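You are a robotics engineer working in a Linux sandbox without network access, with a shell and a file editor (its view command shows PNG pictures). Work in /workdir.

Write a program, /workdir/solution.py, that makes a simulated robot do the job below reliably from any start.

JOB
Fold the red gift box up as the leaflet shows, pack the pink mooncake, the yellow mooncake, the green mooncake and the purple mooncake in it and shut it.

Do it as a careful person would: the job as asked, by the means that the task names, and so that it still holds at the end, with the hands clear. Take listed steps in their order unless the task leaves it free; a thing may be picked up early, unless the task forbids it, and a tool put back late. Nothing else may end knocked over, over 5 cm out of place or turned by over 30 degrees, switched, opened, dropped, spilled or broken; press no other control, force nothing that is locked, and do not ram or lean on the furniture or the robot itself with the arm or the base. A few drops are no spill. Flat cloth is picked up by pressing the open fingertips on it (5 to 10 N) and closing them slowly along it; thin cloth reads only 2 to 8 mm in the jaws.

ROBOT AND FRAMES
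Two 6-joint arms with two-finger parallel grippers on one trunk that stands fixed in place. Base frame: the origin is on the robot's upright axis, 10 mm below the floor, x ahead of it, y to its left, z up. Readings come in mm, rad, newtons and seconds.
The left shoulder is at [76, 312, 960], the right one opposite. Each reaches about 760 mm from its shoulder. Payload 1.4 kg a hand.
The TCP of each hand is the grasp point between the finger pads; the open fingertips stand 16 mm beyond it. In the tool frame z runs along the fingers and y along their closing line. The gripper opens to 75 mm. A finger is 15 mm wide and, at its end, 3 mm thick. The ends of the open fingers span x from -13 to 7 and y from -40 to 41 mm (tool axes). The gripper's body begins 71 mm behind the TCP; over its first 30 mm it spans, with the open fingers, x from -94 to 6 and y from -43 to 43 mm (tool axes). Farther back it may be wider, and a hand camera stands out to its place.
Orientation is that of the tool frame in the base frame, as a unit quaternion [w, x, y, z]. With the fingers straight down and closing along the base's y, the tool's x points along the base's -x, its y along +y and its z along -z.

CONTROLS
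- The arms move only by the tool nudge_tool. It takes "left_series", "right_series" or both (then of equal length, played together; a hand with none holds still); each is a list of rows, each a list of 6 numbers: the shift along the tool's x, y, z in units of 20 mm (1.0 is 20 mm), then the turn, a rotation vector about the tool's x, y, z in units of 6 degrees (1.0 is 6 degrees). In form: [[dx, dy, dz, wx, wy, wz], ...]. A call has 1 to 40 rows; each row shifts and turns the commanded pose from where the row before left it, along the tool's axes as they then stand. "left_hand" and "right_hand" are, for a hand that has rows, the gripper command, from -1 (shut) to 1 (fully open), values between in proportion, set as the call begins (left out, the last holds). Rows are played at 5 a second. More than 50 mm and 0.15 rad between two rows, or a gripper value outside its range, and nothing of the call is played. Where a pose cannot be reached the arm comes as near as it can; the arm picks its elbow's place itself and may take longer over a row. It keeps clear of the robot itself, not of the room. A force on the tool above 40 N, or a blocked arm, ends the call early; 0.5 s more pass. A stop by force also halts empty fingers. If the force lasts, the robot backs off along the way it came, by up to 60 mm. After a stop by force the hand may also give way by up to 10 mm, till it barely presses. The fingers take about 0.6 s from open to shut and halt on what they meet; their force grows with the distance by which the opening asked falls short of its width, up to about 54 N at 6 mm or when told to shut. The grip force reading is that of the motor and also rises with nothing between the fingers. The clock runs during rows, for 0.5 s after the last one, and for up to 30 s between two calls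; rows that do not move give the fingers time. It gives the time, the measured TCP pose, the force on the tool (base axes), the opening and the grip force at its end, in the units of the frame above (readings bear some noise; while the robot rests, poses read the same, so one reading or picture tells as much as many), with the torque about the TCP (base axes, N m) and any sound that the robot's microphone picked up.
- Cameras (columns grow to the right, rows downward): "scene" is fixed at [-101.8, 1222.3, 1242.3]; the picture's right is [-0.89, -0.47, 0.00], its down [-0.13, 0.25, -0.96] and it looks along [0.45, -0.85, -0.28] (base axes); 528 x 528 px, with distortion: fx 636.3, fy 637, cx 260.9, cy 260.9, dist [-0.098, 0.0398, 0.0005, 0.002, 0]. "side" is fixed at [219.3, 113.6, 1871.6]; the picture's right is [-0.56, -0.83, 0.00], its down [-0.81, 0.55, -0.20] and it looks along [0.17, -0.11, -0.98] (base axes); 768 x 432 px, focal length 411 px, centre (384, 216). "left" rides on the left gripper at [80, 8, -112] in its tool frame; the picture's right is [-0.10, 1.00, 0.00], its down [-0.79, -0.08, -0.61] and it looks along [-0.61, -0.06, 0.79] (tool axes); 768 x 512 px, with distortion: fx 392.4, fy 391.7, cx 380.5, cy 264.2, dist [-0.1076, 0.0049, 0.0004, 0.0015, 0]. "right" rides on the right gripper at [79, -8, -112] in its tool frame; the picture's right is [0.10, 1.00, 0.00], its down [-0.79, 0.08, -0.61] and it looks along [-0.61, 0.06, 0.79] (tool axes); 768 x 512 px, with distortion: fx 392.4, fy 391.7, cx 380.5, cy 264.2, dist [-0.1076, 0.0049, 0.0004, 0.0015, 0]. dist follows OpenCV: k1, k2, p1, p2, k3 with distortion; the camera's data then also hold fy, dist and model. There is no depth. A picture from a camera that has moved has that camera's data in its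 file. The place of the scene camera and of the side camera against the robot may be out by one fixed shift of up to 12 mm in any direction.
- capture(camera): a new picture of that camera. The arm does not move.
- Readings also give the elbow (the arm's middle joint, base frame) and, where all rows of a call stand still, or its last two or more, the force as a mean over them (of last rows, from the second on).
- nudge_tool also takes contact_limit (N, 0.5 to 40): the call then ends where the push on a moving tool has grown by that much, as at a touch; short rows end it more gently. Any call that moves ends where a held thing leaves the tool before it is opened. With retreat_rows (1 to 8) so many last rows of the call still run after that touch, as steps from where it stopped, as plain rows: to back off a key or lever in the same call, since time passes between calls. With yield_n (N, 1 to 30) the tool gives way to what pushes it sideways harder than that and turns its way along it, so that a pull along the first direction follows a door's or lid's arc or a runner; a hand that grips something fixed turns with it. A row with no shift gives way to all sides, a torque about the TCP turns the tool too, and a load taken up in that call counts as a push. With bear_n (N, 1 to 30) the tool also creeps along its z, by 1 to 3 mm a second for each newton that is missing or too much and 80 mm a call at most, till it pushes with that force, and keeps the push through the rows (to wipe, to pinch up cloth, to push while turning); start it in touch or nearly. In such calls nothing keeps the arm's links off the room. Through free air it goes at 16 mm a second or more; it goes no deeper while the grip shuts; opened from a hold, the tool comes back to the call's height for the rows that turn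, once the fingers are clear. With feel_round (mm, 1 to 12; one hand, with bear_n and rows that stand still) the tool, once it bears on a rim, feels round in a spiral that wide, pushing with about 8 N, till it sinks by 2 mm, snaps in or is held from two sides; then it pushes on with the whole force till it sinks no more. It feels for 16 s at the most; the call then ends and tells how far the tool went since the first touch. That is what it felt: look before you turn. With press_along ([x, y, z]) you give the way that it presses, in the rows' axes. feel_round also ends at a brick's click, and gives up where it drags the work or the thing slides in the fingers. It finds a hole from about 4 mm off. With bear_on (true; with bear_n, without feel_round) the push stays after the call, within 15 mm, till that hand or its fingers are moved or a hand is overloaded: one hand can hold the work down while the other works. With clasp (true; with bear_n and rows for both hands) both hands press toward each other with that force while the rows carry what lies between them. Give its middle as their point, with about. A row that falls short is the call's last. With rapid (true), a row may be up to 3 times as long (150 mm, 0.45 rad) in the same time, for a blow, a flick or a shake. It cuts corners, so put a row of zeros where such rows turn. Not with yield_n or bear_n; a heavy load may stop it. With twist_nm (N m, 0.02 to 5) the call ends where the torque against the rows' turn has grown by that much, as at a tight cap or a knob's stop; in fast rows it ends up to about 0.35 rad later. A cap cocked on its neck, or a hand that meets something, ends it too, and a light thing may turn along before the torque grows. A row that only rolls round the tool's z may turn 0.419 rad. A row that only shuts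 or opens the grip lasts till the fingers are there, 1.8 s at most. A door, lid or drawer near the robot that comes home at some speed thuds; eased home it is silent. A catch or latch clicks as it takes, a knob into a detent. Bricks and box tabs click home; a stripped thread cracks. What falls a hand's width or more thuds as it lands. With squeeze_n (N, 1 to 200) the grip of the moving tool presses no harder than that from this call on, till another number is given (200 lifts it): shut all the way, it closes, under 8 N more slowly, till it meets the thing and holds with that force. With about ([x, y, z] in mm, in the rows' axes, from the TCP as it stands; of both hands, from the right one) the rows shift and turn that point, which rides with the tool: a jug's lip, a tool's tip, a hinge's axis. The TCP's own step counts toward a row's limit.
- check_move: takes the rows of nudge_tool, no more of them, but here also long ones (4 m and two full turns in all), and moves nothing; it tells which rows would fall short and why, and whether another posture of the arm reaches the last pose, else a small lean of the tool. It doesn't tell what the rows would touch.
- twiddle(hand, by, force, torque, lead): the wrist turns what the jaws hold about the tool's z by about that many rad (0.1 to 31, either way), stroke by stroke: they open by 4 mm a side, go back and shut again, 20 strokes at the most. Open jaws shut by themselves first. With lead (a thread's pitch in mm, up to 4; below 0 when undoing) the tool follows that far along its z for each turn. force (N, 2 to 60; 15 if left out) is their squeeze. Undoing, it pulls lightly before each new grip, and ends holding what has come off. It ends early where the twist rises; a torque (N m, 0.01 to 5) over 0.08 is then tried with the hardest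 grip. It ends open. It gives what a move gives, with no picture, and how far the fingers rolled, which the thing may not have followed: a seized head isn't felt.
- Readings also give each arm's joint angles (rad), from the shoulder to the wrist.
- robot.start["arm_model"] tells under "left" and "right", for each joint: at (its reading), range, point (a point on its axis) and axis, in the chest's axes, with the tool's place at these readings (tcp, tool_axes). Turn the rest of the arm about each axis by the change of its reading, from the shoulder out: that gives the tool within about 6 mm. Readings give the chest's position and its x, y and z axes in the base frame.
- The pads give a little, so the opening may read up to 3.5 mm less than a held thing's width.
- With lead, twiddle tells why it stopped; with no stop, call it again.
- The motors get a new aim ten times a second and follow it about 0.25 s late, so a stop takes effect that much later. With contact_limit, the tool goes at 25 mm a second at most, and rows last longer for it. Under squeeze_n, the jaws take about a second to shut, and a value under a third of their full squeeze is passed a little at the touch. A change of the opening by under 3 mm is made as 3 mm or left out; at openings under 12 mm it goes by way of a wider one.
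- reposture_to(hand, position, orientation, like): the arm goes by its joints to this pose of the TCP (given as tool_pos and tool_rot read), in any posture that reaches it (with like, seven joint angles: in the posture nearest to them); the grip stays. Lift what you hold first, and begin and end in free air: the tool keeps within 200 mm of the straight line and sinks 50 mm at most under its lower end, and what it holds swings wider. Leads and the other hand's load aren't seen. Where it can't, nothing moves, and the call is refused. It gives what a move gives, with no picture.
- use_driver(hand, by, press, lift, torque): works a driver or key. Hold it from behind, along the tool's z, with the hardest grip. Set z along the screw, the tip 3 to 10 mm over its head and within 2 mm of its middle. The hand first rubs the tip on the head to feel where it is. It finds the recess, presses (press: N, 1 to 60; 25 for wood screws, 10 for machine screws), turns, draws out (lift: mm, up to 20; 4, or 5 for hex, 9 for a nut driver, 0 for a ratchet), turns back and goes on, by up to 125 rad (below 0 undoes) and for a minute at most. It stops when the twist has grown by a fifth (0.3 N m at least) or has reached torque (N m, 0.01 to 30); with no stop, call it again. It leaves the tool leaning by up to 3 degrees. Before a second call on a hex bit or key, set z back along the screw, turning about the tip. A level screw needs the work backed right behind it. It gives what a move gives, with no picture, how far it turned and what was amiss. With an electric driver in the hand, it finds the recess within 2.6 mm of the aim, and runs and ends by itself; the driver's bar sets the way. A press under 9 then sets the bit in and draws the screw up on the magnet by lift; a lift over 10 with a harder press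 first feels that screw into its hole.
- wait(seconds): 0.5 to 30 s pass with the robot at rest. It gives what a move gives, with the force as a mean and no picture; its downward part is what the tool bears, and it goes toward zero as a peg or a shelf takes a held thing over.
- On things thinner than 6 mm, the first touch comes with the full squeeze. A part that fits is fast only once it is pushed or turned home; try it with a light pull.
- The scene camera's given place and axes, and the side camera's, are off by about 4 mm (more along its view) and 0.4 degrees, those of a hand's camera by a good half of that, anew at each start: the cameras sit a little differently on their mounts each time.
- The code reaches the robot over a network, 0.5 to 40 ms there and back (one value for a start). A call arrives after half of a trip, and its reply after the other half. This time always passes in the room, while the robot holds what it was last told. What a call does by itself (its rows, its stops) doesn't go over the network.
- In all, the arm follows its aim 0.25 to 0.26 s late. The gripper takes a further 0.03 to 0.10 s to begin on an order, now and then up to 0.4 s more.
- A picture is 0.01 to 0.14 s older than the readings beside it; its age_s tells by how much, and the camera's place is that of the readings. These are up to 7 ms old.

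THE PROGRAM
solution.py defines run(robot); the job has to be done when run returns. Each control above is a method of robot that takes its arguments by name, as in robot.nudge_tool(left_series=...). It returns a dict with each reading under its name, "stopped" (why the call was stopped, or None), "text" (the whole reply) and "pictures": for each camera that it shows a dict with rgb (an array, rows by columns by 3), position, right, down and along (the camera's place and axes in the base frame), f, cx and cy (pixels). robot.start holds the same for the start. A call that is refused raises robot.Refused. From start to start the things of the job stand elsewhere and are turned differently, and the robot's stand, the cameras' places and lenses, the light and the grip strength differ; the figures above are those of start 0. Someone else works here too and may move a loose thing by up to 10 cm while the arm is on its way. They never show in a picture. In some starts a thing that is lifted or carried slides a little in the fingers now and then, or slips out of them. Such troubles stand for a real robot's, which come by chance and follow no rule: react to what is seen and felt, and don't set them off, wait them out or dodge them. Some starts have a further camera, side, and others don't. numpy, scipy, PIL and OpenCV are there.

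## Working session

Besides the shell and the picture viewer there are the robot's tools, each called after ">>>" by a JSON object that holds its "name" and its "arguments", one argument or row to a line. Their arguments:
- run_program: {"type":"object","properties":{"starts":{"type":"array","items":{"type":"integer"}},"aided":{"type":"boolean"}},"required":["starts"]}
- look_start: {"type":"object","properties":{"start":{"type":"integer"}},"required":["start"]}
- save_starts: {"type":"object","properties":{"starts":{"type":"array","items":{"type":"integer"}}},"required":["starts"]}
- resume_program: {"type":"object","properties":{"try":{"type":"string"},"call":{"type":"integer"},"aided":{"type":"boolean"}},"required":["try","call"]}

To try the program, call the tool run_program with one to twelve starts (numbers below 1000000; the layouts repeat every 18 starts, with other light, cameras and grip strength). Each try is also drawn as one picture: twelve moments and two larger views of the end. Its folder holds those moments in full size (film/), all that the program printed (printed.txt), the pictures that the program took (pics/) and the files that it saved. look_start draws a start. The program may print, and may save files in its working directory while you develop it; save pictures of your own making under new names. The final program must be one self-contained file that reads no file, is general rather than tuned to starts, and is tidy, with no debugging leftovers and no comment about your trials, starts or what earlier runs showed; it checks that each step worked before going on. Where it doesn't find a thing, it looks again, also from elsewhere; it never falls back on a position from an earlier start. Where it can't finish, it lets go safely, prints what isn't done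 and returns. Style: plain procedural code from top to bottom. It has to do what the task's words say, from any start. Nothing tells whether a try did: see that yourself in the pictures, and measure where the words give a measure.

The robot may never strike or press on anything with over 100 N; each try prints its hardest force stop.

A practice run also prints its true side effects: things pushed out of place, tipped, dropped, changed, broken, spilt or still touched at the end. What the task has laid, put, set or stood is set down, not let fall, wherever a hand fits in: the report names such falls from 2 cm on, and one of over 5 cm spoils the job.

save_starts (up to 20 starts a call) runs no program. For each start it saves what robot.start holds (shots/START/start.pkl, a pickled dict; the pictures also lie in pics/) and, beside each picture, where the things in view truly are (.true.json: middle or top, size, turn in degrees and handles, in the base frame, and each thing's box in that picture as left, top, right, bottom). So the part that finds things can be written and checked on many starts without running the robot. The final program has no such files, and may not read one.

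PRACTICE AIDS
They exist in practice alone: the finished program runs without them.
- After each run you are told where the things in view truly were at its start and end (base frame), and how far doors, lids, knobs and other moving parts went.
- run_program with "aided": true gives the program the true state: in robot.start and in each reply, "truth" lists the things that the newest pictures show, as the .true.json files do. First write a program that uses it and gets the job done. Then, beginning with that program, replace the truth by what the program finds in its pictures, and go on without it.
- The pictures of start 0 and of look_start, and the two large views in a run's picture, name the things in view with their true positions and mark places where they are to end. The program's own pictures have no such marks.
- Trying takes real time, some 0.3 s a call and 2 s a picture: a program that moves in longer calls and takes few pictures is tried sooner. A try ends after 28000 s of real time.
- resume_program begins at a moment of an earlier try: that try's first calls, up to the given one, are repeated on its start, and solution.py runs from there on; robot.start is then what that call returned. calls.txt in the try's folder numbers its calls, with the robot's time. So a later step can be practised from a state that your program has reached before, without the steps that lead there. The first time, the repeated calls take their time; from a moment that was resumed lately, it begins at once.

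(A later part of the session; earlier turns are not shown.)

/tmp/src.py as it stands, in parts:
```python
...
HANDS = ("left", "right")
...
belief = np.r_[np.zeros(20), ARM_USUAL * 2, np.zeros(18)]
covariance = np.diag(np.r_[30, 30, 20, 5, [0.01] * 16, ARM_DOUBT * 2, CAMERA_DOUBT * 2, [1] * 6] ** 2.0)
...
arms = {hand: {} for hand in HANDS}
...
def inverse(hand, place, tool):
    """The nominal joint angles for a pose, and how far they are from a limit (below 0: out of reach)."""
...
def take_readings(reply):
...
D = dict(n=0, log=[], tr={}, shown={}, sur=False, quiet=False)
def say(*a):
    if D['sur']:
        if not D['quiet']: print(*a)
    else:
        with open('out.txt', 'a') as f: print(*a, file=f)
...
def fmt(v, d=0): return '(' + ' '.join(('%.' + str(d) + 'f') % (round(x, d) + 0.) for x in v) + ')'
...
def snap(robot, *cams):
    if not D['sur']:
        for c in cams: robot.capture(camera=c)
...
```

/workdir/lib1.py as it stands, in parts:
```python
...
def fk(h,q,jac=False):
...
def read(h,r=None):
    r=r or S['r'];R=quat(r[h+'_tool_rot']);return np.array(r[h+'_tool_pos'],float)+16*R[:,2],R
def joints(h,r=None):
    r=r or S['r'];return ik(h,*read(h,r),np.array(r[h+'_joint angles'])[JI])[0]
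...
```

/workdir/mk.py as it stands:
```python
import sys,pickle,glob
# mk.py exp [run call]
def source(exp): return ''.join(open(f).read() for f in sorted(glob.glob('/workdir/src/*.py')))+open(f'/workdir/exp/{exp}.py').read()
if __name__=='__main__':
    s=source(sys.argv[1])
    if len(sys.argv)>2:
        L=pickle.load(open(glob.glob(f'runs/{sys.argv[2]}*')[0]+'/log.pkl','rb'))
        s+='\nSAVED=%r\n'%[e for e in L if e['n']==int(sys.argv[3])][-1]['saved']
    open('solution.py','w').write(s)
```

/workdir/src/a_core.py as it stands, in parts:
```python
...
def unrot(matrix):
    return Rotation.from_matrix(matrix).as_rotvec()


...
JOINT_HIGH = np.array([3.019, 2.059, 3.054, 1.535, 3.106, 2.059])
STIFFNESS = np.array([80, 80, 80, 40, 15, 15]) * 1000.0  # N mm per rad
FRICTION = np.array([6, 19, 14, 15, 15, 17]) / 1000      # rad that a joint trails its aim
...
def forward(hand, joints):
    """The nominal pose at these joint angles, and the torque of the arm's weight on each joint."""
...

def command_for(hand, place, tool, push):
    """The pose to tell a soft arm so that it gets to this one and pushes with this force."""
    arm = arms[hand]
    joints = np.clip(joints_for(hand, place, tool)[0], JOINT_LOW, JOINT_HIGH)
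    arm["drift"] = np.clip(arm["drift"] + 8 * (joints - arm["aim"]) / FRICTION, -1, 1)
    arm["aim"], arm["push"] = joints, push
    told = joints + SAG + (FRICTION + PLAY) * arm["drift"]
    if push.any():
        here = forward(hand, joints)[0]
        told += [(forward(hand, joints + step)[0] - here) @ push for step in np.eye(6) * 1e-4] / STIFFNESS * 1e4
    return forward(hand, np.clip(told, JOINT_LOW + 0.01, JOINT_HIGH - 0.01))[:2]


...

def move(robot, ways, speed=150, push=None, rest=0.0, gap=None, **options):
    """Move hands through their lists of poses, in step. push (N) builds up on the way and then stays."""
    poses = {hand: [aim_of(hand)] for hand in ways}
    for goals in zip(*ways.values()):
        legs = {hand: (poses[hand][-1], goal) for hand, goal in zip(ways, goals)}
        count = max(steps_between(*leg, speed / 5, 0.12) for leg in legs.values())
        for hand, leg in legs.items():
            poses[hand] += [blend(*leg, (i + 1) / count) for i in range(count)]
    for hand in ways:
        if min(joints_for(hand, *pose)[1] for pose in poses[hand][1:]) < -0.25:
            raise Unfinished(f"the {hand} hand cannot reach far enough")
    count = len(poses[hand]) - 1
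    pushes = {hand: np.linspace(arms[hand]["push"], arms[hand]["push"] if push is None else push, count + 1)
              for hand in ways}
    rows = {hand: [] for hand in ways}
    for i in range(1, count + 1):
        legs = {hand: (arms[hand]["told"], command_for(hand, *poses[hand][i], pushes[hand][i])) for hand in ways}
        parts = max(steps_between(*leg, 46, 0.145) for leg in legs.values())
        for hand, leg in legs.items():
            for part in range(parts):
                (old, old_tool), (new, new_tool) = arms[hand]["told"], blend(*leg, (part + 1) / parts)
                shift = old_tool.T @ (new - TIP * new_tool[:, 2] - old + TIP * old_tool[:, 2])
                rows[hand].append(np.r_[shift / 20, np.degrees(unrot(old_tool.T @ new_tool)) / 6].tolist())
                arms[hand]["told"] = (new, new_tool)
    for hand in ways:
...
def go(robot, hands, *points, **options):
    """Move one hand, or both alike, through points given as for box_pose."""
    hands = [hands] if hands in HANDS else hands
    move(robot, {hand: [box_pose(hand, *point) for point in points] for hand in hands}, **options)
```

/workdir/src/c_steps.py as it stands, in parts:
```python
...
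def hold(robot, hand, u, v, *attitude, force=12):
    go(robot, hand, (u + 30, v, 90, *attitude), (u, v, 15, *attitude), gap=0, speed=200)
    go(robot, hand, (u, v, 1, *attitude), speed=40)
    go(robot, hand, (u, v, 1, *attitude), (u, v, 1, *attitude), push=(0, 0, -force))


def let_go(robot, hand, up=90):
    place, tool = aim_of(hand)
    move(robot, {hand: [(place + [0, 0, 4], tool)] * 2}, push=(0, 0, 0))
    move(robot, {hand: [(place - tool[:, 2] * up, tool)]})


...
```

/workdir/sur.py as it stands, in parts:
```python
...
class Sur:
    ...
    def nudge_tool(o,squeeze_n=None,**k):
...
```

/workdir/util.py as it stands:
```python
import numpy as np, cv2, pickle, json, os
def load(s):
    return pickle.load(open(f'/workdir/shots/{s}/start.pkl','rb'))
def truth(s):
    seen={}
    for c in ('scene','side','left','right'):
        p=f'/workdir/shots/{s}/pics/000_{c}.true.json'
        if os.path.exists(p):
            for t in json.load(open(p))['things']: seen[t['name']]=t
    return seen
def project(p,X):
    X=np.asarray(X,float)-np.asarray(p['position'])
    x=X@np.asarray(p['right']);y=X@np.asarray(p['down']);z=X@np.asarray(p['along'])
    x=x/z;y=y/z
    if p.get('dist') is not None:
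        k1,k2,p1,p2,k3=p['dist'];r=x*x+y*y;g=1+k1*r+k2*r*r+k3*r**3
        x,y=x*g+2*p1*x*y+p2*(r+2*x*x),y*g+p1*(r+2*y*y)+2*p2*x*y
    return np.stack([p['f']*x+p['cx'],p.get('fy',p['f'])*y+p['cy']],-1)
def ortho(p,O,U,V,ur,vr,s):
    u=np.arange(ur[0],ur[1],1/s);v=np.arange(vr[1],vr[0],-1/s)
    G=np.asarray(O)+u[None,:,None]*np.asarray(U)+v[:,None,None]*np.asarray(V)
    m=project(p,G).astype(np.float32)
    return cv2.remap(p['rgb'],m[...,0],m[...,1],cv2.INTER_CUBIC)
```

>>> {"name": "run_program", "arguments": {
  "starts": [2,6,16],
  "aided": true
}}

```text
start 2: the program ran to its end; ended at 65 s after 43 calls; force stops 0; side effects: giftbox is still touched; picture: runs/014_start2/film.png
truly, at the start (base frame, mm): red gift box middle [308.0, 19.0, 747.0], turned -83.0 degrees; pink mooncake middle [507.0, -232.0, 758.0], turned -104.0 degrees; red gift box inside top [312.0, 19.0, 749.0], turned -83.0 degrees; yellow mooncake middle [612.0, -121.0, 758.0], turned -147.0 degrees; green mooncake middle [393.0, 332.0, 758.0], turned -173.0 degrees; purple mooncake middle [520.0, 343.0, 758.0], turned 131.0 degrees; red gift box right wall top middle [326.0, -130.0, 747.0], turned to 0.0 degrees (shut 90.0, open 0.0); red gift box right outer wall middle [322.0, -98.0, 747.0], turned to 0.0 degrees (shut 90.0, open 0.0); red gift box right inner wall middle [330.0, -161.0, 747.0], turned to 0.0 degrees (shut 90.0, open 0.0); red gift box left inner wall middle [285.0, 199.0, 747.0], turned to 0.0 degrees (shut 90.0, open 0.0); red gift box left wall top middle [289.0, 168.0, 747.0], turned to 0.0 degrees (shut 90.0, open 0.0); red gift box right front ear middle [231.0, -105.0, 747.0], turned to -0.0 degrees (shut 90.0, open 0.0); red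 gift box left back ear middle [385.0, 143.0, 747.0], turned to 0.0 degrees (shut 90.0, open 0.0); red gift box left outer wall middle [293.0, 136.0, 747.0], turned to 0.0 degrees (shut 90.0, open 0.0); red gift box right back ear middle [413.0, -82.0, 747.0], turned to 0.0 degrees (shut 90.0, open 0.0); red gift box front wall middle [216.0, 7.0, 747.0], turned to 0.0 degrees (shut 90.0, open 0.0)
truly, at the end (base frame, mm): red gift box middle [310.0, 14.0, 747.0], turned -83.0 degrees; pink mooncake middle [507.0, -232.0, 758.0], turned -104.0 degrees; red gift box inside top [314.0, 14.0, 749.0], turned -83.0 degrees; yellow mooncake middle [612.0, -121.0, 758.0], turned -147.0 degrees; green mooncake middle [393.0, 332.0, 758.0], turned -173.0 degrees; purple mooncake middle [520.0, 343.0, 758.0], turned 131.0 degrees; red gift box left outer wall middle [296.0, 131.0, 747.0], turned to 0.0 degrees (shut 90.0, open 0.0); red gift box left back ear middle [388.0, 138.0, 747.0], turned to 0.0 degrees (shut 90.0, open 0.0); red gift box back wall middle [403.0, 25.0, 747.0], turned to -0.0 degrees (shut 90.0, open 0.0); red gift box left wall top middle [292.0, 163.0, 747.0], turned to -0.0 degrees (shut 90.0, open 0.0); red gift box left inner wall middle [288.0, 194.0, 747.0], turned to -0.0 degrees (shut 90.0, open 0.0); red gift box front wall middle [218.0, 3.0, 747.0], turned to 0.0 degrees (shut 90.0, open 0.0); red gift box right front ear middle [233.0, -110.0, 747.0], turned to 0.0 degrees (shut 90.0, open 0.0); red gift box left front ear middle [205.0, 115.0, 747.0], turned to 0.0 degrees (shut 90.0, open 0.0); red gift box left lid wing middle [483.0, 135.0, 747.0], turned to 0.0 degrees (shut 90.0, open 0.0); red gift box lid middle [493.0, 37.0,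 747.0], turned to 0.0 degrees (shut 90.0, open 0.0)
truly, parts that move: red gift box right wall top turns from 90 (shut) to 0 (open) degrees: 0 at the start, 0 to 0 on the way, 0 at the end; red gift box right outer wall turns from 90 (shut) to 0 (open) degrees: 0 at the start, 0 to 0 on the way, 0 at the end; red gift box right inner wall turns from 90 (shut) to 0 (open) degrees: 0 at the start, 0 to 0 on the way, 0 at the end; red gift box left inner wall turns from 90 (shut) to 0 (open) degrees: 0 at the start, 0 to 0 on the way, -0 at the end; red gift box left wall top turns from 90 (shut) to 0 (open) degrees: 0 at the start, 0 to 0 on the way, -0 at the end; red gift box right front ear turns from 90 (shut) to 0 (open) degrees: -0 at the start, -0 to -0 on the way, 0 at the end; red gift box left back ear turns from 90 (shut) to 0 (open) degrees: 0 at the start, 0 to 0 on the way, 0 at the end; red gift box left outer wall turns from 90 (shut) to 0 (open) degrees: 0 at the start, 0 to 0 on the way, 0 at the end

start 6: the program ran to its end; ended at 82 s after 57 calls; force stops 0; side effects: giftbox is still touched; picture: runs/014_start6/film.png
truly, at the start (base frame, mm): red gift box middle [415.0, -82.0, 733.0], turned -81.0 degrees; pink mooncake middle [655.0, -297.0, 744.0], turned 113.0 degrees; red gift box inside top [419.0, -81.0, 735.0], turned -81.0 degrees; yellow mooncake middle [468.0, -390.0, 744.0], turned 42.0 degrees; green mooncake middle [372.0, 247.0, 744.0], turned 126.0 degrees; purple mooncake middle [613.0, 218.0, 744.0], turned -167.0 degrees; red gift box left inner wall middle [386.0, 97.0, 733.0], turned to 0.0 degrees (shut 90.0, open 0.0); red gift box left front ear middle [306.0, 15.0, 733.0], turned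 to -0.0 degrees (shut 90.0, open 0.0); red gift box left wall top middle [391.0, 66.0, 733.0], turned to 0.0 degrees (shut 90.0, open 0.0); red gift box left outer wall middle [396.0, 34.0, 733.0], turned to 0.0 degrees (shut 90.0, open 0.0); red gift box front wall middle [323.0, -97.0, 733.0], turned to 0.0 degrees (shut 90.0, open 0.0); red gift box right front ear middle [343.0, -209.0, 733.0], turned to -0.0 degrees (shut 90.0, open 0.0); red gift box left back ear middle [487.0, 45.0, 733.0], turned to 0.0 degrees (shut 90.0, open 0.0); red gift box right outer wall middle [434.0, -198.0, 733.0], turned to 0.0 degrees (shut 90.0, open 0.0); red gift box right wall top middle [439.0, -230.0, 733.0], turned to 0.0 degrees (shut 90.0, open 0.0); red gift box right inner wall middle [444.0, -261.0, 733.0], turned to 0.0 degrees (shut 90.0, open 0.0)
truly, at the end (base frame, mm): red gift box middle [418.0, -86.0, 733.0], turned -81.0 degrees; pink mooncake middle [655.0, -297.0, 744.0], turned 113.0 degrees; red gift box inside top [422.0, -86.0, 735.0], turned -81.0 degrees; yellow mooncake middle [468.0, -390.0, 744.0], turned 42.0 degrees; green mooncake middle [372.0, 247.0, 744.0], turned 126.0 degrees; purple mooncake middle [613.0, 218.0, 744.0], turned -167.0 degrees; red gift box left outer wall middle [399.0, 30.0, 734.0], turned to 0.0 degrees (shut 90.0, open 0.0); red gift box left back ear middle [490.0, 41.0, 734.0], turned to 0.0 degrees (shut 90.0, open 0.0); red gift box left wall top middle [393.0, 62.0, 734.0], turned to -0.0 degrees (shut 90.0, open 0.0); red gift box back wall middle [510.0, -71.0, 733.0], turned to 0.0 degrees (shut 90.0, open 0.0); red gift box front wall middle [326.0, -101.0, 734.0], turned to 0.0 degrees (shut 90.0, open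 0.0); red gift box left inner wall middle [388.0, 93.0, 734.0], turned to -0.0 degrees (shut 90.0, open 0.0); red gift box right front ear middle [346.0, -213.0, 734.0], turned to 0.0 degrees (shut 90.0, open 0.0); red gift box left front ear middle [309.0, 11.0, 734.0], turned to 0.0 degrees (shut 90.0, open 0.0); red gift box right outer wall middle [437.0, -202.0, 734.0], turned to 0.0 degrees (shut 90.0, open 0.0); red gift box left lid wing middle [585.0, 42.0, 734.0], turned to 0.0 degrees (shut 90.0, open 0.0)
truly, parts that move: red gift box left inner wall turns from 90 (shut) to 0 (open) degrees: 0 at the start, 0 to 0 on the way, -0 at the end; red gift box left front ear turns from 90 (shut) to 0 (open) degrees: -0 at the start, -0 to -0 on the way, 0 at the end; red gift box left wall top turns from 90 (shut) to 0 (open) degrees: 0 at the start, 0 to 0 on the way, -0 at the end; red gift box left outer wall turns from 90 (shut) to 0 (open) degrees: 0 at the start, 0 to 0 on the way, 0 at the end; red gift box front wall turns from 90 (shut) to 0 (open) degrees: 0 at the start, 0 to 0 on the way, 0 at the end; red gift box right front ear turns from 90 (shut) to 0 (open) degrees: -0 at the start, -0 to -0 on the way, 0 at the end; red gift box left back ear turns from 90 (shut) to 0 (open) degrees: 0 at the start, 0 to 0 on the way, 0 at the end; red gift box right outer wall turns from 90 (shut) to 0 (open) degrees: 0 at the start, 0 to 0 on the way, 0 at the end

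start 16: the program ran to its end; ended at 84 s after 57 calls; force stops 0; side effects: giftbox is still touched; picture: runs/014_start16/film.png
truly, at the start (base frame, mm): red gift box middle [463.0, 6.0, 748.0], turned -93.0 degrees; pink mooncake middle [563.0, -191.0, 758.0], turned 88.0 degrees; red gift box inside top [467.0, 6.0, 749.0], turned -93.0 degrees; yellow mooncake middle [578.0, -303.0, 758.0], turned -139.0 degrees; green mooncake middle [577.0, 230.0, 758.0], turned -24.0 degrees; purple mooncake middle [441.0, 344.0, 758.0], turned 151.0 degrees; red gift box left front ear middle [377.0, 124.0, 748.0], turned to -0.0 degrees (shut 90.0, open 0.0); red gift box front wall middle [371.0, 11.0, 748.0], turned to 0.0 degrees (shut 90.0, open 0.0); red gift box left outer wall middle [468.0, 124.0, 748.0], turned to 0.0 degrees (shut 90.0, open 0.0); red gift box left wall top middle [470.0, 156.0, 748.0], turned to 0.0 degrees (shut 90.0, open 0.0); red gift box left inner wall middle [471.0, 188.0, 748.0], turned to 0.0 degrees (shut 90.0, open 0.0); red gift box right front ear middle [366.0, -103.0, 748.0], turned to -0.0 degrees (shut 90.0, open 0.0); red gift box left back ear middle [560.0, 116.0, 748.0], turned to 0.0 degrees (shut 90.0, open 0.0); red gift box back wall middle [556.0, 2.0, 748.0], turned to -0.0 degrees (shut 90.0, open 0.0); red gift box right outer wall middle [458.0, -111.0, 748.0], turned to 0.0 degrees (shut 90.0, open 0.0); red gift box right wall top middle [456.0, -143.0, 748.0], turned to 0.0 degrees (shut 90.0, open 0.0)
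truly, at the end (base frame, mm): red gift box middle [467.0, 5.0, 748.0], turned -91.0 degrees; pink mooncake middle [563.0, -191.0, 758.0], turned 88.0 degrees; red gift box inside top [471.0, 4.0, 749.0], turned -91.0 degrees; yellow mooncake middle [578.0, -303.0, 758.0], turned -139.0 degrees; green mooncake middle [577.0, 230.0, 758.0], turned -24.0 degrees; purple mooncake middle [441.0, 344.0, 758.0], turned 151.0 degrees; red gift box left outer wall middle [469.0, 122.0, 748.0], turned to 0.0 degrees (shut 90.0, open 0.0); red gift box left back ear middle [561.0, 116.0, 748.0], turned to 0.0 degrees (shut 90.0, open 0.0); red gift box left wall top middle [469.0, 154.0, 748.0], turned to -0.0 degrees (shut 90.0, open 0.0); red gift box back wall middle [560.0, 3.0, 748.0], turned to 0.0 degrees (shut 90.0, open 0.0); red gift box front wall middle [374.0, 6.0, 748.0], turned to 0.1 degrees (shut 90.0, open 0.0); red gift box left inner wall middle [470.0, 186.0, 748.0], turned to -0.0 degrees (shut 90.0, open 0.0); red gift box right front ear middle [373.0, -107.0, 748.0], turned to 0.0 degrees (shut 90.0, open 0.0); red gift box left front ear middle [377.0, 119.0, 748.0], turned to 0.0 degrees (shut 90.0, open 0.0); red gift box right outer wall middle [465.0, -113.0, 748.0], turned to 0.0 degrees (shut 90.0, open 0.0); red gift box left lid wing middle [655.0, 100.0, 748.0], turned to 0.0 degrees (shut 90.0, open 0.0)
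truly, parts that move: red gift box left front ear turns from 90 (shut) to 0 (open) degrees: -0 at the start, -0 to -0 on the way, 0 at the end; red gift box front wall turns from 90 (shut) to 0 (open) degrees: 0 at the start, 0 to 0.1 on the way, 0.1 at the end; red gift box left outer wall turns from 90 (shut) to 0 (open) degrees: 0 at the start, 0 to 0 on the way, 0 at the end; red gift box left wall top turns from 90 (shut) to 0 (open) degrees: 0 at the start, 0 to 0 on the way, -0 at the end; red gift box left inner wall turns from 90 (shut) to 0 (open) degrees: 0 at the start, 0 to 0 on the way, -0 at the end; red gift box right front ear turns from 90 (shut) to 0 (open) degrees: -0 at the start, -0 to -0 on the way, 0 at the end; red gift box left back ear turns from 90 (shut) to 0 (open) degrees: 0 at the start, 0 to 0 on the way, 0 at the end; red gift box back wall turns from 90 (shut) to 0 (open) degrees: -0 at the start, -0 to -0 on the way, 0 at the end
```

```bash
cd /workdir; cat > o <<'E'
#!/bin/bash
# o [run] [grep -v pattern]
r=${1:--}; [ "$r" = - ] && r=$(ls runs | tail -1 | cut -c1-3)
for d in runs/$r*; do echo "== $d"; grep -Ev "${2:-calibra|park}" $d/out.txt | cut -c1-200; done
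E
./o
```

```text
== runs/014_start16
belief [467.3   6.5 747.6 -92.6]
40 hold l(55 30 15)e(0 -6 0)F(-1 0 0)  
41 hold l(55 30 1)e(-2 -2 4)F(0 -1 2)  
42 hold l(55 30 1)e(-1 -2 1)F(3 -2 15) RGB=464,6,748/-93 
43 front_w r(42 -97 25)e(7 -6 -3)F(1 0 0)  
44 front_w r(42 -94 8)e(2 0 5)F(1 -1 7)  
45 front_w r(42 -64 9)e(1 -25 0)F(1 -7 6)  
46 front_w r(42 -57 38)e(-5 0 -2)F(0 0 -1) RGB=466,5,748/-92 
47 front_w r(42 -97 9)e(2 0 4)F(0 -1 7)  
48 front_w r(42 -64 9)e(1 -28 0)F(1 -7 6)  
49 front_w r(42 -64 25)e(3 -8 -6)F(0 0 -1) RGB=467,5,748/-91 
50 front_w r(42 -58 40)e(-3 -1 -2)F(0 -1 -1)  
51 front_w r(42 -24 52)e(0 2 2)F(1 -2 0)  
52 front_w r(40 -60 43)e(2 -1 -3)F(-1 2 -1)  
53 front_w r(40 -21 7)e(0 1 0)F(2 -2 0)  
54 front_w r(40 -85 90)e(-2 4 0)F(0 1 0)  
END t=0 GM=577,230,758/-24 PM=441,344,758/151 PM=563,-191,758/88 RGB=467,5,748/-91 YM=578,-303,758/-139
== runs/014_start2
belief [307.4  23.6 744.7 -82.7]
40 hold l(55 30 15)e(5 -9 -4)F(1 -2 1)  
41 hold l(55 30 1)e(-3 3 4)F(2 -2 5) RGB=309,17,747/-83 
42 hold l(55 30 1)e(-4 4 2)F(6 -1 17) RGB=310,15,747/-83 
43 front_w r(55 -97 100)e(0 0 0)F(-2 1 1) RGB=310,14,747/-83 
UNFINISHED stopped in row 19 (right hand): the arm was blocked (arm near the robot's body); the commanded pose is now the measured one
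END t=65 GM=393,332,758/-173 PM=507,-232,758/-104 PM=520,343,758/131 RGB=310,14,747/-83 YM=612,-121,758/-147
== runs/014_start6
belief [417.2 -86.3 732.7 -80.8]
40 hold l(55 30 15)e(6 -6 -4)F(2 -2 1)  
41 hold l(55 30 1)e(0 1 4)F(2 -2 1) RGB=415,-82,734/-81 
42 hold l(55 30 1)e(-2 1 -1)F(5 -2 14) RGB=417,-85,733/-81 
43 front_w r(42 -97 25)e(5 -15 -6)F(1 1 0)  
44 front_w r(42 -94 8)e(-1 -5 5)F(0 -3 12)  
45 front_w r(42 -64 9)e(-2 -31 0)F(-1 -8 14)  
46 front_w r(42 -57 38)e(-6 2 0)F(0 0 -1) RGB=418,-86,733/-81 
47 front_w r(42 -97 9)e(0 -5 4)F(0 -1 10)  
48 front_w r(42 -64 9)e(-1 -34 -1)F(-2 -7 15)  
49 front_w r(42 -64 25)e(-4 -3 1)F(1 0 0)  
50 front_w r(42 -58 40)e(-4 3 1)F(-1 0 -1)  
51 front_w r(42 -24 52)e(-3 2 2)F(0 -2 1)  
52 front_w r(40 -61 43)e(2 -3 0)F(0 2 -1)  
53 front_w r(40 -21 7)e(-2 1 1)F(0 -2 2)  
54 front_w r(40 -85 90)e(-2 7 2)F(1 0 -1)  
END t=0 GM=372,247,744/126 PM=613,218,744/-167 PM=655,-297,744/113 RGB=418,-86,733/-81 YM=468,-390,744/42
```

```bash
cd /workdir && cat > ld.py <<'E'
import pickle,glob,sys,time
exec(''.join(open(f).read() for f in sorted(glob.glob('/workdir/src/*.py'))))
def load(run):
    L=pickle.load(open(glob.glob(f'/workdir/runs/{run}*')[0]+'/log.pkl','rb'))
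    for e in L:
        for p in e['pictures'].values(): p['rgb']=cv2.imdecode(p['rgb'],1)
    return L
def restore(e):
    b,c,a,D['n'],D['tr'],nt=pickle.loads(e['saved']);belief[:]=b;covariance[:]=c;arms.update(a)
    if nt: notes.update(nt)
    if 'left_tool_pos' in e: take_readings(e)
E
cat > t.py <<'E'
from ld import *
for run in('014_start6','014_start16'):
  L=load(run);old={};t0=0
  for e in L:
    if 'left_tool_pos' not in e: continue
    restore(e)
    for h in HANDS:
        a=arms[h];qc=inverse(h,*a['told'])[0]
        if h in old and abs(qc-old[h]).max()>1e-4 and (e['n']>33 or run=='014_start6'): print(e['n'],h[0],'dt%.1f'%(e['t']-t0),fmt((qc-a['joints'])*1000),fmt(a['drift']),fmt((qc-old[h])*100),fmt(a['joints'],1))
        old[h]=qc
    t0=e['t']
    if e['n']>44: break
print(L[43]['text'])
E
python3 t.py
```

```text
1 l dt2.6 (-19 28 -37 21 3 -62) (-1 1 -1 1 1 -1) (-120 -51 49 6 4 -120) (-0.5 -0.1 2.0 1.3 1.6 -0.5)
1 r dt2.6 (-16 15 -26 -9 8 -57) (-1 1 -1 -1 1 -1) (-106 -27 31 -5 4 -106) (-0.5 -0.1 1.9 1.3 1.6 -0.5)
4 l dt3.2 (-6 11 -12 -12 11 11) (1 1 -1 -1 1 1) (116 42 -27 -45 -3 136) (0.6 0.3 1.7 0.9 1.6 0.8)
6 l dt2.8 (5 21 -26 19 12 -20) (1 1 -1 1 1 -1) (20 38 -52 12 7 -75) (0.8 0.7 1.2 1.0 1.6 0.1)
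8 l dt2.6 (-3 9 13 -21 12 17) (-1 1 1 -1 1 1) (-15 -4 32 -54 10 61) (0.6 0.7 1.4 0.5 1.7 0.6)
10 l dt2.9 (-10 16 15 -28 -28 14) (-1 1 1 -1 -1 1) (-38 0 50 -39 -88 43) (0.3 0.7 1.9 0.1 0.9 1.1)
12 l dt2.8 (5 -26 -8 12 17 -8) (1 -1 -1 1 1 -1) (31 -19 -12 48 79 -42) (0.6 0.5 1.8 0.5 1.6 0.7)
14 l dt3.8 (9 22 -22 18 -14 -17) (1 1 -1 1 -1 -1) (29 11 -18 -8 -32 -123) (0.9 0.6 1.7 0.4 1.3 -0.5)
16 l dt1.9 (8 25 -21 15 24 14) (1 1 -1 1 1 1) (6 15 -19 10 49 22) (0.9 0.7 1.5 0.5 1.8 -0.4)
18 l dt3.6 (-7 -25 12 -22 -15 18) (-1 -1 1 -1 -1 1) (-23 -18 34 -33 -28 124) (0.7 0.6 1.8 0.3 1.6 0.9)
20 l dt1.4 (-11 -4 5 41 -22 -23) (-1 -1 0 1 -1 -1) (-11 -30 4 29 -5 -14) (0.6 0.3 1.8 0.5 1.5 0.8)
21 l dt2.9 (-2 12 -18 23 18 -52) (-1 1 -1 1 1 -1) (-115 -37 10 75 12 -137) (-0.6 -0.1 2.0 1.2 1.6 -0.6)
22 r dt2.3 (1 18 -21 -13 -15 10) (1 1 -1 -1 -1 1) (66 43 -27 -33 -24 55) (0.1 0.3 1.7 1.0 1.4 0.0)
24 r dt2.6 (7 21 -26 -8 11 -12) (1 1 -1 -1 1 -1) (30 13 -10 -4 5 -54) (0.4 0.5 1.6 0.9 1.4 -0.5)
26 r dt2.5 (-3 19 14 -16 12 17) (-1 1 1 -1 1 1) (-14 14 4 -42 -6 69) (0.3 0.6 1.6 0.5 1.3 0.1)
28 r dt2.8 (0 18 -16 24 -20 -13) (-1 1 -1 1 -1 -1) (-37 57 -66 84 -60 8) (-0.1 1.2 1.0 1.3 0.8 0.2)
30 r dt2.8 (2 -25 12 -19 13 -18) (1 -1 1 -1 1 -1) (19 -59 77 -65 69 -23) (0.1 0.6 1.7 0.7 1.4 0.0)
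32 r dt3.8 (7 -19 2 19 -13 -17) (1 -1 1 1 -1 -1) (30 -20 23 7 -37 -127) (0.4 0.4 1.9 0.7 1.1 -1.3)
34 r dt1.9 (8 19 5 -16 21 16) (1 1 1 -1 1 1) (11 4 11 -43 42 35) (0.5 0.4 2.0 0.3 1.5 -1.0)
36 r dt3.6 (-10 17 16 -18 -16 16) (-1 1 1 -1 -1 1) (-27 14 -18 13 -31 120) (0.2 0.6 1.8 0.5 1.2 0.2)
38 r dt1.6 (0 -14 -27 62 -18 -20) (-1 -1 -1 1 -1 -1) (-15 -18 -22 42 -4 -20) (0.1 0.4 1.7 0.8 1.2 0.1)
39 r dt2.3 (-7 -21 9 17 24 -34) (-1 -1 0 1 1 -1) (-60 -49 26 50 41 -53) (-0.5 0.0 1.9 1.3 1.5 -0.4)
40 l dt3.9 (7 20 -27 -40 14 15) (1 1 -1 -1 1 1) (111 89 -5 -152 -40 148) (0.5 0.8 1.9 -0.2 1.2 0.9)
41 l dt0.9 (6 29 -18 -26 9 6) (1 1 -1 -1 1 1) (0 4 0 -4 0 0) (0.5 0.8 1.9 -0.3 1.2 0.9)
42 l dt0.9 (6 81 24 42 79 -22) (1 1 -1 -1 1 1) (0 7 4 4 6 -2) (0.5 0.8 1.9 -0.3 1.2 0.9)
43 r dt4.1 (2 3 17 -75 -4 -6) (1 1 1 -1 -1 0) (116 43 52 -125 -8 -54) (0.6 0.4 2.4 0.2 1.5 -1.0)
44 r dt1.1 (-14 38 12 -60 -9 -20) (-1 1 1 -1 -1 -1) (-2 7 -1 -7 -1 -3) (0.6 0.4 2.4 0.1 1.5 -1.0)
45 r dt1.3 (-24 39 -15 -114 27 -47) (-1 1 -1 1 -1 -1) (-4 6 -15 10 -1 -4) (0.6 0.5 2.3 0.2 1.4 -1.0)
34 r dt2.0 (7 19 -20 -13 21 19) (1 1 -1 -1 1 1) (8 7 -5 -17 49 26) (0.7 0.7 1.6 0.5 1.6 -0.7)
36 r dt3.6 (-2 -29 13 -16 -12 19) (-1 -1 1 -1 -1 1) (-25 -5 10 -9 -31 124) (0.4 0.7 1.6 0.4 1.4 0.5)
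38 r dt1.4 (-4 -15 -15 48 -19 -18) (-1 -1 -1 1 -1 -1) (-13 -20 -9 33 -5 -17) (0.3 0.5 1.6 0.7 1.3 0.4)
39 r dt2.7 (-5 -20 -15 17 21 -43) (-1 -1 -1 1 1 -1) (-85 -55 36 58 28 -99) (-0.6 -0.1 1.9 1.3 1.6 -0.6)
40 l dt3.7 (2 23 7 -38 14 16) (1 1 1 -1 1 1) (83 106 -46 -100 -64 100) (0.3 0.9 1.5 0.4 1.0 0.4)
41 l dt1.0 (1 29 8 -25 13 5) (1 1 1 -1 1 1) (0 3 0 -3 0 0) (0.3 1.0 1.5 0.3 1.0 0.4)
42 l dt1.0 (8 87 44 1 114 -25) (1 1 1 -1 1 1) (0 7 4 1 9 -2) (0.3 1.0 1.5 0.3 1.0 0.4)
43 r dt4.1 (2 10 19 -59 10 4) (1 1 1 -1 1 0) (140 71 -1 -99 7 -11) (0.8 0.6 1.9 0.4 1.6 -0.7)
44 r dt1.1 (-7 31 10 -30 -8 -14) (-1 1 1 -1 0 -1) (-3 5 0 -5 -2 -3) (0.8 0.6 1.9 0.3 1.6 -0.7)
45 r dt1.3 (-22 35 -24 -61 42 -35) (-1 1 -1 1 -1 -1) (-6 5 -13 8 -4 -5) (0.8 0.7 1.8 0.4 1.5 -0.8)
t: 67.6
left_tool_pos: [491.5, 62.8, 758.2]
left_tool_rot: [0.068, -0.022, 0.937, -0.343]
left_contact_force: [-0.6, 3.5, 15.3]
left_wrist_torque: [-0.07, 0.05, -0.01]
left_finger_gap: 0.0
left_gripper_force: 40.1
left_joint angles: [0.274, 0.976, 0.0, 1.478, 0.297, 0.956, 0.449]
left_elbow: [290.1, 235.0, 1107.9]
right_tool_pos: [353.8, -33.4, 782.7]
right_tool_rot: [0.134, -0.693, 0.708, -0.023]
right_contact_force: [0.3, -0.7, -0.1]
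right_wrist_torque: [-0.01, 0.04, 0.05]
right_finger_gap: 74.9
right_gripper_force: 0.1
right_joint angles: [0.836, 0.592, 0.0, 1.895, 0.387, 1.632, -0.723]
right_elbow: [172.0, -176.2, 1179.0]
right joints allow a turn about the tool's z of: [2.793, -1.222]
chest position: [0.0, -0.0, 960.0]
chest axes: [[1.0, 0.0, 0.0002], [0.0, 1.0, -0.0001], [-0.0002, 0.0001, 1.0]]
```

```bash
cd /workdir && cat > t.py <<'E'
from ld import *
import lib1
A=[]
def add(h,e,told):
    q=lib1.joints(h,e);p,R,J,_,_=lib1.fk(h,q,True);J[:3]/=1000;F=np.array(e[h+'_contact_force']);T=np.array(e[h+'_wrist_torque'])+np.cross(-.016*R[:,2],F)
    if np.linalg.norm(F)>5: A.append([inverse(h,*told)[0]-q,-J.T@np.r_[F,T]])
for run in('014_start6','014_start16'):
  for e in load(run):
    if 'left_tool_pos' not in e: continue
    restore(e)
    for h in HANDS:
        if h=='right' or e['n']<43: add(h,e,arms[h]['told'])
for f in glob.glob('runs/01[0-3]*/log.pkl'):
    old={}
    for e in pickle.load(open(f,'rb'))[1:]:
        if 'left_tool_pos' in e:
            for h in HANDS:
                c=pickle.loads(e['saved'])[h]['cmd']
                if h in old and abs(old[h]-c[0]).max()>.01: add(h,e,c)
                old[h]=c[0]
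A=np.array(A);print(len(A))
for j in range(6):
    c=np.polyfit(A[:,1,j],A[:,0,j],1);print(j,'kp',1/c[0],'off',c[1]*1000,'res',np.std(np.polyval(c,A[:,1,j])-A[:,0,j])*1000,'range',A[:,1,j].min(),A[:,1,j].max())
E
python3 t.py
```

```text
38
0 kp 72.86584039763571 off -3.1261418220271513 res 6.9535684736225765 range -1.592702633294342 2.5895585111306962
1 kp 59.83929784172803 off -7.017402477543919 res 15.282669842756023 range -0.9806502624795069 6.259916186568198
2 kp 71.93150928771237 off -1.0312669745877991 res 5.911695652977405 range -1.2557696016197513 3.5195833314951557
3 kp 23.343191693957966 off -19.09048264698596 res 23.487651455699297 range -1.9263478995100571 1.0792986529954451
4 kp 11.9130731941032 off -8.489949508184809 res 18.38593089732043 range -1.119716044097068 1.4176047762901933
5 kp 9.312873263821409 off 2.062835295093904 res 6.513428118533658 range -0.47034539925945607 0.3293386551685517
```

```bash
cd /workdir && cat >> t.py <<'E'
for j in(1,3,4): print(j,' '.join('%.2f:%.0f'%(t,e*1000) for t,e in sorted(zip(A[:,1,j],A[:,0,j]))))
E
python3 t.py | tail -3; cat runs/014_start6/calls.txt | sed -n 42,47p | cut -c1-250
```

```text
1 -0.98:-32 -0.64:-30 -0.57:-28 -0.35:-31 0.27:-23 0.29:23 0.30:-13 0.34:27 0.44:-24 0.48:-29 0.73:-27 0.79:16 0.99:37 1.06:33 1.19:35 1.59:24 1.89:39 2.03:43 2.14:41 2.22:30 2.23:38 2.30:39 2.30:31 2.39:38 2.61:48 2.72:48 2.92:36 3.07:35 3.20:51 3.52:57 3.76:48 4.26:68 4.40:45 4.57:65 4.67:68 4.77:71 5.73:81 6.26:87
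3 -1.93:-114 -1.80:-123 -1.44:-61 -1.42:-61 -1.22:-33 -1.21:-45 -1.00:-45 -0.83:-25 -0.73:-38 -0.67:-78 -0.66:-83 -0.64:-60 -0.56:-52 -0.55:-46 -0.42:-55 -0.37:-56 -0.36:-85 -0.32:-38 -0.32:-3 -0.30:-81 -0.28:-48 -0.24:-30 -0.23:-48 -0.23:-23 -0.17:-3 -0.09:-16 -0.04:-2 0.00:1 0.12:-12 0.35:21 0.39:31 0.45:19 0.52:-3 0.58:-1 0.82:-6 0.83:42 0.88:-17 1.08:40
4 -1.12:-82 -1.08:-76 -1.06:-65 -1.02:-129 -0.95:-120 -0.95:-110 -0.95:-65 -0.89:-116 -0.86:-84 -0.85:-119 -0.79:-58 -0.73:-54 -0.73:-64 -0.10:5 -0.09:-8 0.05:11 0.17:-9 0.21:20 0.27:13 0.31:22 0.31:43 0.33:19 0.34:9 0.35:8 0.39:11 0.44:54 0.49:51 0.53:35 0.54:46 0.54:28 0.57:26 0.58:36 0.64:27 0.71:42 0.71:56 0.74:33 0.99:79 1.42:114
42 62.4 s nudge_tool
43 66.5 s nudge_tool
44 67.6 s nudge_tool
45 68.9 s nudge_tool
46 70.2 s nudge_tool
47 72.1 s nudge_tool
```

```bash
cd /workdir && python3 - <<'E'
s=open('src/a_core.py').read()
s=s.replace("def command_for(hand, place, tool, push):","def command_for(hand, place, tool, push, lead):")
s=s.replace('arm["drift"] + 8 * (joints','arm["drift"] + lead * (joints')
s=s.replace("rest=0.0, gap=None, **options):","rest=0.0, gap=None, lead=8, **options):").replace("pushes[hand][i]))","pushes[hand][i], lead))")
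s=s.replace("[80, 80, 80, 40, 15, 15]","[80, 80, 80, 20, 10, 10]")
open('src/a_core.py','w').write(s)
E
cat > exp/f2.py <<'E'
def raw(robot,h,dq):
    a=arms[h];old,ot=a['told'];new,nt=forward(h,inverse(h,old,ot)[0]+dq)[:2]
    take_readings(robot.nudge_tool(**{h+'_series':[np.r_[ot.T@(new-16*nt[:,2]-old+16*ot[:,2])/20,np.degrees(unrot(ot.T@nt))/6].tolist()]+[[0]*6]*2}));a['told']=(new,nt)
    say('raw',fmt((inverse(h,new,nt)[0]-a['joints'])*1000),fmt(a['joints']*1000),fmt(a['force'],1),D['last'][h+'_wrist_torque'])
def main(robot):
    h='right'
    go(robot,h,(180,-120,100),(180,-120,20),gap=0)
    for d in (-.02,-.02,-.02,.02,.02,.02): raw(robot,h,np.eye(6)[3]*d)
    go(robot,h,(180,-120,0),speed=40)
    go(robot,h,(180,-120,0),(180,-120,0),push=(0,0,-22))
    for d in (0,.05,.05,.05,-.1,-.1,-.05,-.05,.14): raw(robot,h,np.eye(6)[3]*d)
    let_go(robot,h)
    hold(robot,'left',55,0,0,30,10)
    def at(u,z,v=195,lean=15): return u,v,z,0,lean,30,37.5
    go(robot,h,at(140,100),at(136,15),gap=75,rest=.2)
    go(robot,h,at(134,0),speed=40)
    go(robot,h,at(110,0),speed=50,lead=0)
    for z in (4,8,12,16,20,25,30,40,50): go(robot,h,at(110,z),speed=15,lead=0)
    snap(robot,'right')
    go(robot,h,at(140,30),at(140,10),speed=50)
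E
python3 mk.py f2 014_start16 39; cat > t2.py <<'E'
from util import *
ims=[]
for k in(0,4,8,12):
    d=load(k)
    for c in('scene','side'):
        p=d['pictures'][c];im=p['rgb'].copy()
        X=np.array([(x,y,z) for x in(-80,150) for y in(-390,390) for z in(800,900)],float);a=project(p,X)
        for i in range(8):
            for j in range(i):
                if bin(i^j).count('1')==1: cv2.line(im,tuple(np.int32(a[i])),tuple(np.int32(a[j])),(0,255,0))
        ims.append(cv2.resize(im,None,fx=330/im.shape[0],fy=330/im.shape[0],interpolation=cv2.INTER_AREA))
r=[np.hstack(ims[:4]),np.hstack(ims[4:])];w=min(x.shape[1] for x in r);cv2.imwrite('v/a.png',np.vstack([x[:,:w] for x in r])[...,::-1])
E
python3 t2.py
```

```text
(no output)
```

>>> {"name": "resume_program", "arguments": {
  "try": "014_start16",
  "call": 39,
  "aided": true
}}

```text
start 16: the program ran to its end; ended at 104 s after 37 calls; force stops 0; side effects: giftbox is still touched; picture: runs/015_start16/film.png
truly, at the start (base frame, mm): red gift box middle [463.0, 6.0, 748.0], turned -93.0 degrees; pink mooncake middle [563.0, -191.0, 758.0], turned 88.0 degrees; red gift box inside top [467.0, 6.0, 749.0], turned -93.0 degrees; yellow mooncake middle [578.0, -303.0, 758.0], turned -139.0 degrees; green mooncake middle [577.0, 230.0, 758.0], turned -24.0 degrees; purple mooncake middle [441.0, 344.0, 758.0], turned 151.0 degrees; red gift box left front ear middle [377.0, 124.0, 748.0], turned to -0.0 degrees (shut 90.0, open 0.0); red gift box front wall middle [371.0, 11.0, 748.0], turned to 0.0 degrees (shut 90.0, open 0.0); red gift box left outer wall middle [468.0, 124.0, 748.0], turned to 0.0 degrees (shut 90.0, open 0.0); red gift box left wall top middle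 [470.0, 156.0, 748.0], turned to 0.0 degrees (shut 90.0, open 0.0); red gift box left inner wall middle [471.0, 188.0, 748.0], turned to 0.0 degrees (shut 90.0, open 0.0); red gift box right front ear middle [366.0, -103.0, 748.0], turned to -0.0 degrees (shut 90.0, open 0.0); red gift box left back ear middle [560.0, 116.0, 748.0], turned to 0.0 degrees (shut 90.0, open 0.0); red gift box back wall middle [556.0, 2.0, 748.0], turned to -0.0 degrees (shut 90.0, open 0.0); red gift box right outer wall middle [458.0, -111.0, 748.0], turned to 0.0 degrees (shut 90.0, open 0.0); red gift box right wall top middle [456.0, -143.0, 748.0], turned to 0.0 degrees (shut 90.0, open 0.0)
truly, at the end (base frame, mm): red gift box middle [464.0, 6.0, 748.0], turned -92.0 degrees; pink mooncake middle [563.0, -191.0, 758.0], turned 88.0 degrees; red gift box inside top [468.0, 6.0, 749.0], turned -92.0 degrees; yellow mooncake middle [578.0, -303.0, 758.0], turned -139.0 degrees; green mooncake middle [577.0, 230.0, 758.0], turned -24.0 degrees; purple mooncake middle [441.0, 344.0, 758.0], turned 151.0 degrees; red gift box right lid wing middle [646.0, -99.0, 748.0], turned to 0.8 degrees (shut 90.0, open 0.0); red gift box left outer wall middle [468.0, 124.0, 748.0], turned to 0.0 degrees (shut 90.0, open 0.0); red gift box left wall top middle [469.0, 156.0, 748.0], turned to -0.0 degrees (shut 90.0, open 0.0); red gift box right back ear middle [551.0, -110.0, 748.0], turned to 0.0 degrees (shut 90.0, open 0.0); red gift box left front ear middle [376.0, 123.0, 748.0], turned to 0.0 degrees (shut 90.0, open 0.0); red gift box left back ear middle [560.0, 116.0, 748.0], turned to 0.0 degrees (shut 90.0, open 0.0); red gift box front wall middle [371.0, 10.0, 748.0], turned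 to 0.0 degrees (shut 90.0, open 0.0); red gift box back wall middle [557.0, 3.0, 748.0], turned to 0.0 degrees (shut 90.0, open 0.0); red gift box lid middle [648.0, 0.0, 748.0], turned to -0.0 degrees (shut 90.0, open 0.0); red gift box left inner wall middle [471.0, 188.0, 748.0], turned to -0.0 degrees (shut 90.0, open 0.0)
truly, parts that move: red gift box left front ear turns from 90 (shut) to 0 (open) degrees: -0 at the start, -0 to -0 on the way, 0 at the end; red gift box front wall turns from 90 (shut) to 0 (open) degrees: 0 at the start, 0 to 0 on the way, 0 at the end; red gift box left outer wall turns from 90 (shut) to 0 (open) degrees: 0 at the start, 0 to 0 on the way, 0 at the end; red gift box left wall top turns from 90 (shut) to 0 (open) degrees: 0 at the start, 0 to 0 on the way, -0 at the end; red gift box left inner wall turns from 90 (shut) to 0 (open) degrees: 0 at the start, 0 to 0 on the way, -0 at the end; red gift box right front ear turns from 90 (shut) to 0 (open) degrees: -0 at the start, -0 to -0 on the way, 0 at the end; red gift box left back ear turns from 90 (shut) to 0 (open) degrees: 0 at the start, 0 to 0 on the way, 0 at the end; red gift box back wall turns from 90 (shut) to 0 (open) degrees: -0 at the start, -0 to 2.1 on the way, 0 at the end
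```

```bash
cd /workdir && ./o
```

```text
== runs/015_start16
40 main r(180 -120 20)e(3 -7 0)F(0 1 0) GM=577,230,758/-24 PM=441,344,758/151 PM=563,-191,758/88 RGB=463,6,748/-93 YM=578,-303,758/-139 
raw (11 12 -1 -12 -8 13) (382 542 2007 591 1521 398) (-1.2 -0.6 1.3) [-0.03, 0.0, 0.05]
raw (10 12 -1 -9 -9 12) (383 542 2007 568 1522 400) (0.5 -0.1 0.6) [-0.06, 0.01, 0.01]
raw (8 13 0 -12 -10 11) (385 541 2006 550 1524 400) (0.3 -0.5 1.1) [-0.02, 0.03, 0.01]
raw (9 13 -2 10 -7 8) (384 541 2009 549 1521 403) (-0.8 -0.4 -0.4) [-0.02, -0.04, 0.01]
raw (8 14 -2 18 -7 8) (385 541 2009 561 1521 404) (0.1 -1.0 0.8) [0.04, -0.06, 0.02]
raw (9 12 0 16 -7 7) (384 542 2007 583 1521 404) (0.4 -1.0 0.0) [0.01, -0.06, -0.02]
47 main r(180 -120 0)e(0 -1 1)F(1 1 8)  
48 main r(180 -120 0)e(1 -2 0)F(0 1 24)  
raw (8 95 45 -63 38 4) (385 589 2016 547 1528 405) (0.5 -0.5 23.8) [-0.05, -0.14, -0.02]
raw (8 93 48 -19 38 3) (386 591 2012 553 1528 405) (2.8 0.8 23.4) [-0.05, -0.23, 0.02]
raw (8 89 52 19 39 4) (385 594 2009 565 1527 405) (2.9 0.4 20.3) [-0.02, -0.27, 0.05]
raw (7 85 56 56 40 4) (386 599 2005 578 1526 405) (4.3 0.7 19.9) [0.06, -0.22, 0.09]
raw (7 85 55 -34 36 3) (386 598 2006 568 1530 406) (3.3 0.4 22.3) [-0.01, -0.2, -0.01]
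raw (8 88 53 -123 38 2) (385 596 2008 557 1528 407) (1.1 -0.8 26.5) [-0.06, -0.17, 0.0]
raw (8 95 44 -159 37 1) (385 588 2017 543 1529 407) (0.2 -1.6 29.9) [-0.06, -0.14, -0.03]
raw (7 97 42 -204 35 0) (386 587 2019 538 1531 408) (-1.2 -2.8 31.0) [-0.04, -0.15, -0.01]
raw (8 97 42 -70 37 3) (386 587 2019 544 1528 405) (-1.0 -0.3 25.5) [-0.06, -0.23, 0.02]
58 let_go r(180 -120 4)e(0 -2 -3)F(0 0 -1)  
59 let_go r(180 -120 90)e(-4 6 1)F(0 -1 0)  
60 hold l(55 0 15)e(-1 -4 -2)F(0 0 0)  
61 hold l(55 0 1)e(-3 2 4)F(1 -1 3)  
62 hold l(55 0 1)e(-2 1 1)F(2 0 18)  
63 main r(100 195 25)e(3 -1 -1)F(0 1 1)LIM-0.03  
64 main r(98 195 10)e(1 1 6)F(0 1 1)  
65 main r(74 195 10)e(17 3 1)F(5 -7 3) RGB=464,6,748/-92 
66 main r(74 195 14)e(16 3 -3)F(4 -6 2)  
67 main r(74 195 18)e(16 4 -7)F(4 -5 0)  
68 main r(74 195 22)e(16 4 -10)F(4 -6 0) RLW=1 
69 main r(74 195 26)e(16 4 -11)F(4 -5 0)LIM0.02 BW=1 RLW=2 
70 main r(74 195 30)e(16 4 -14)F(3 -4 0)LIM0.01  
71 main r(74 195 35)e(16 3 -14)F(3 -4 -1)LIM0.01 BW=2 L=1 RLW=3 
72 main r(74 195 40)e(6 3 -7)F(1 -4 0)LIM0.00 BW=0 L=0 RLW=1 
73 main r(74 195 50)e(1 3 -8)F(1 -3 0)LIM-0.01  
74 main r(74 195 60)e(0 5 -2)F(2 -4 0)LIM-0.03  
76 main r(104 195 20)e(0 3 7)F(0 -1 1)  
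END t=104 GM=577,230,758/-24 PM=441,344,758/151 PM=563,-191,758/88 RGB=464,6,748/-92 RLW=1 YM=578,-303,758/-139
```

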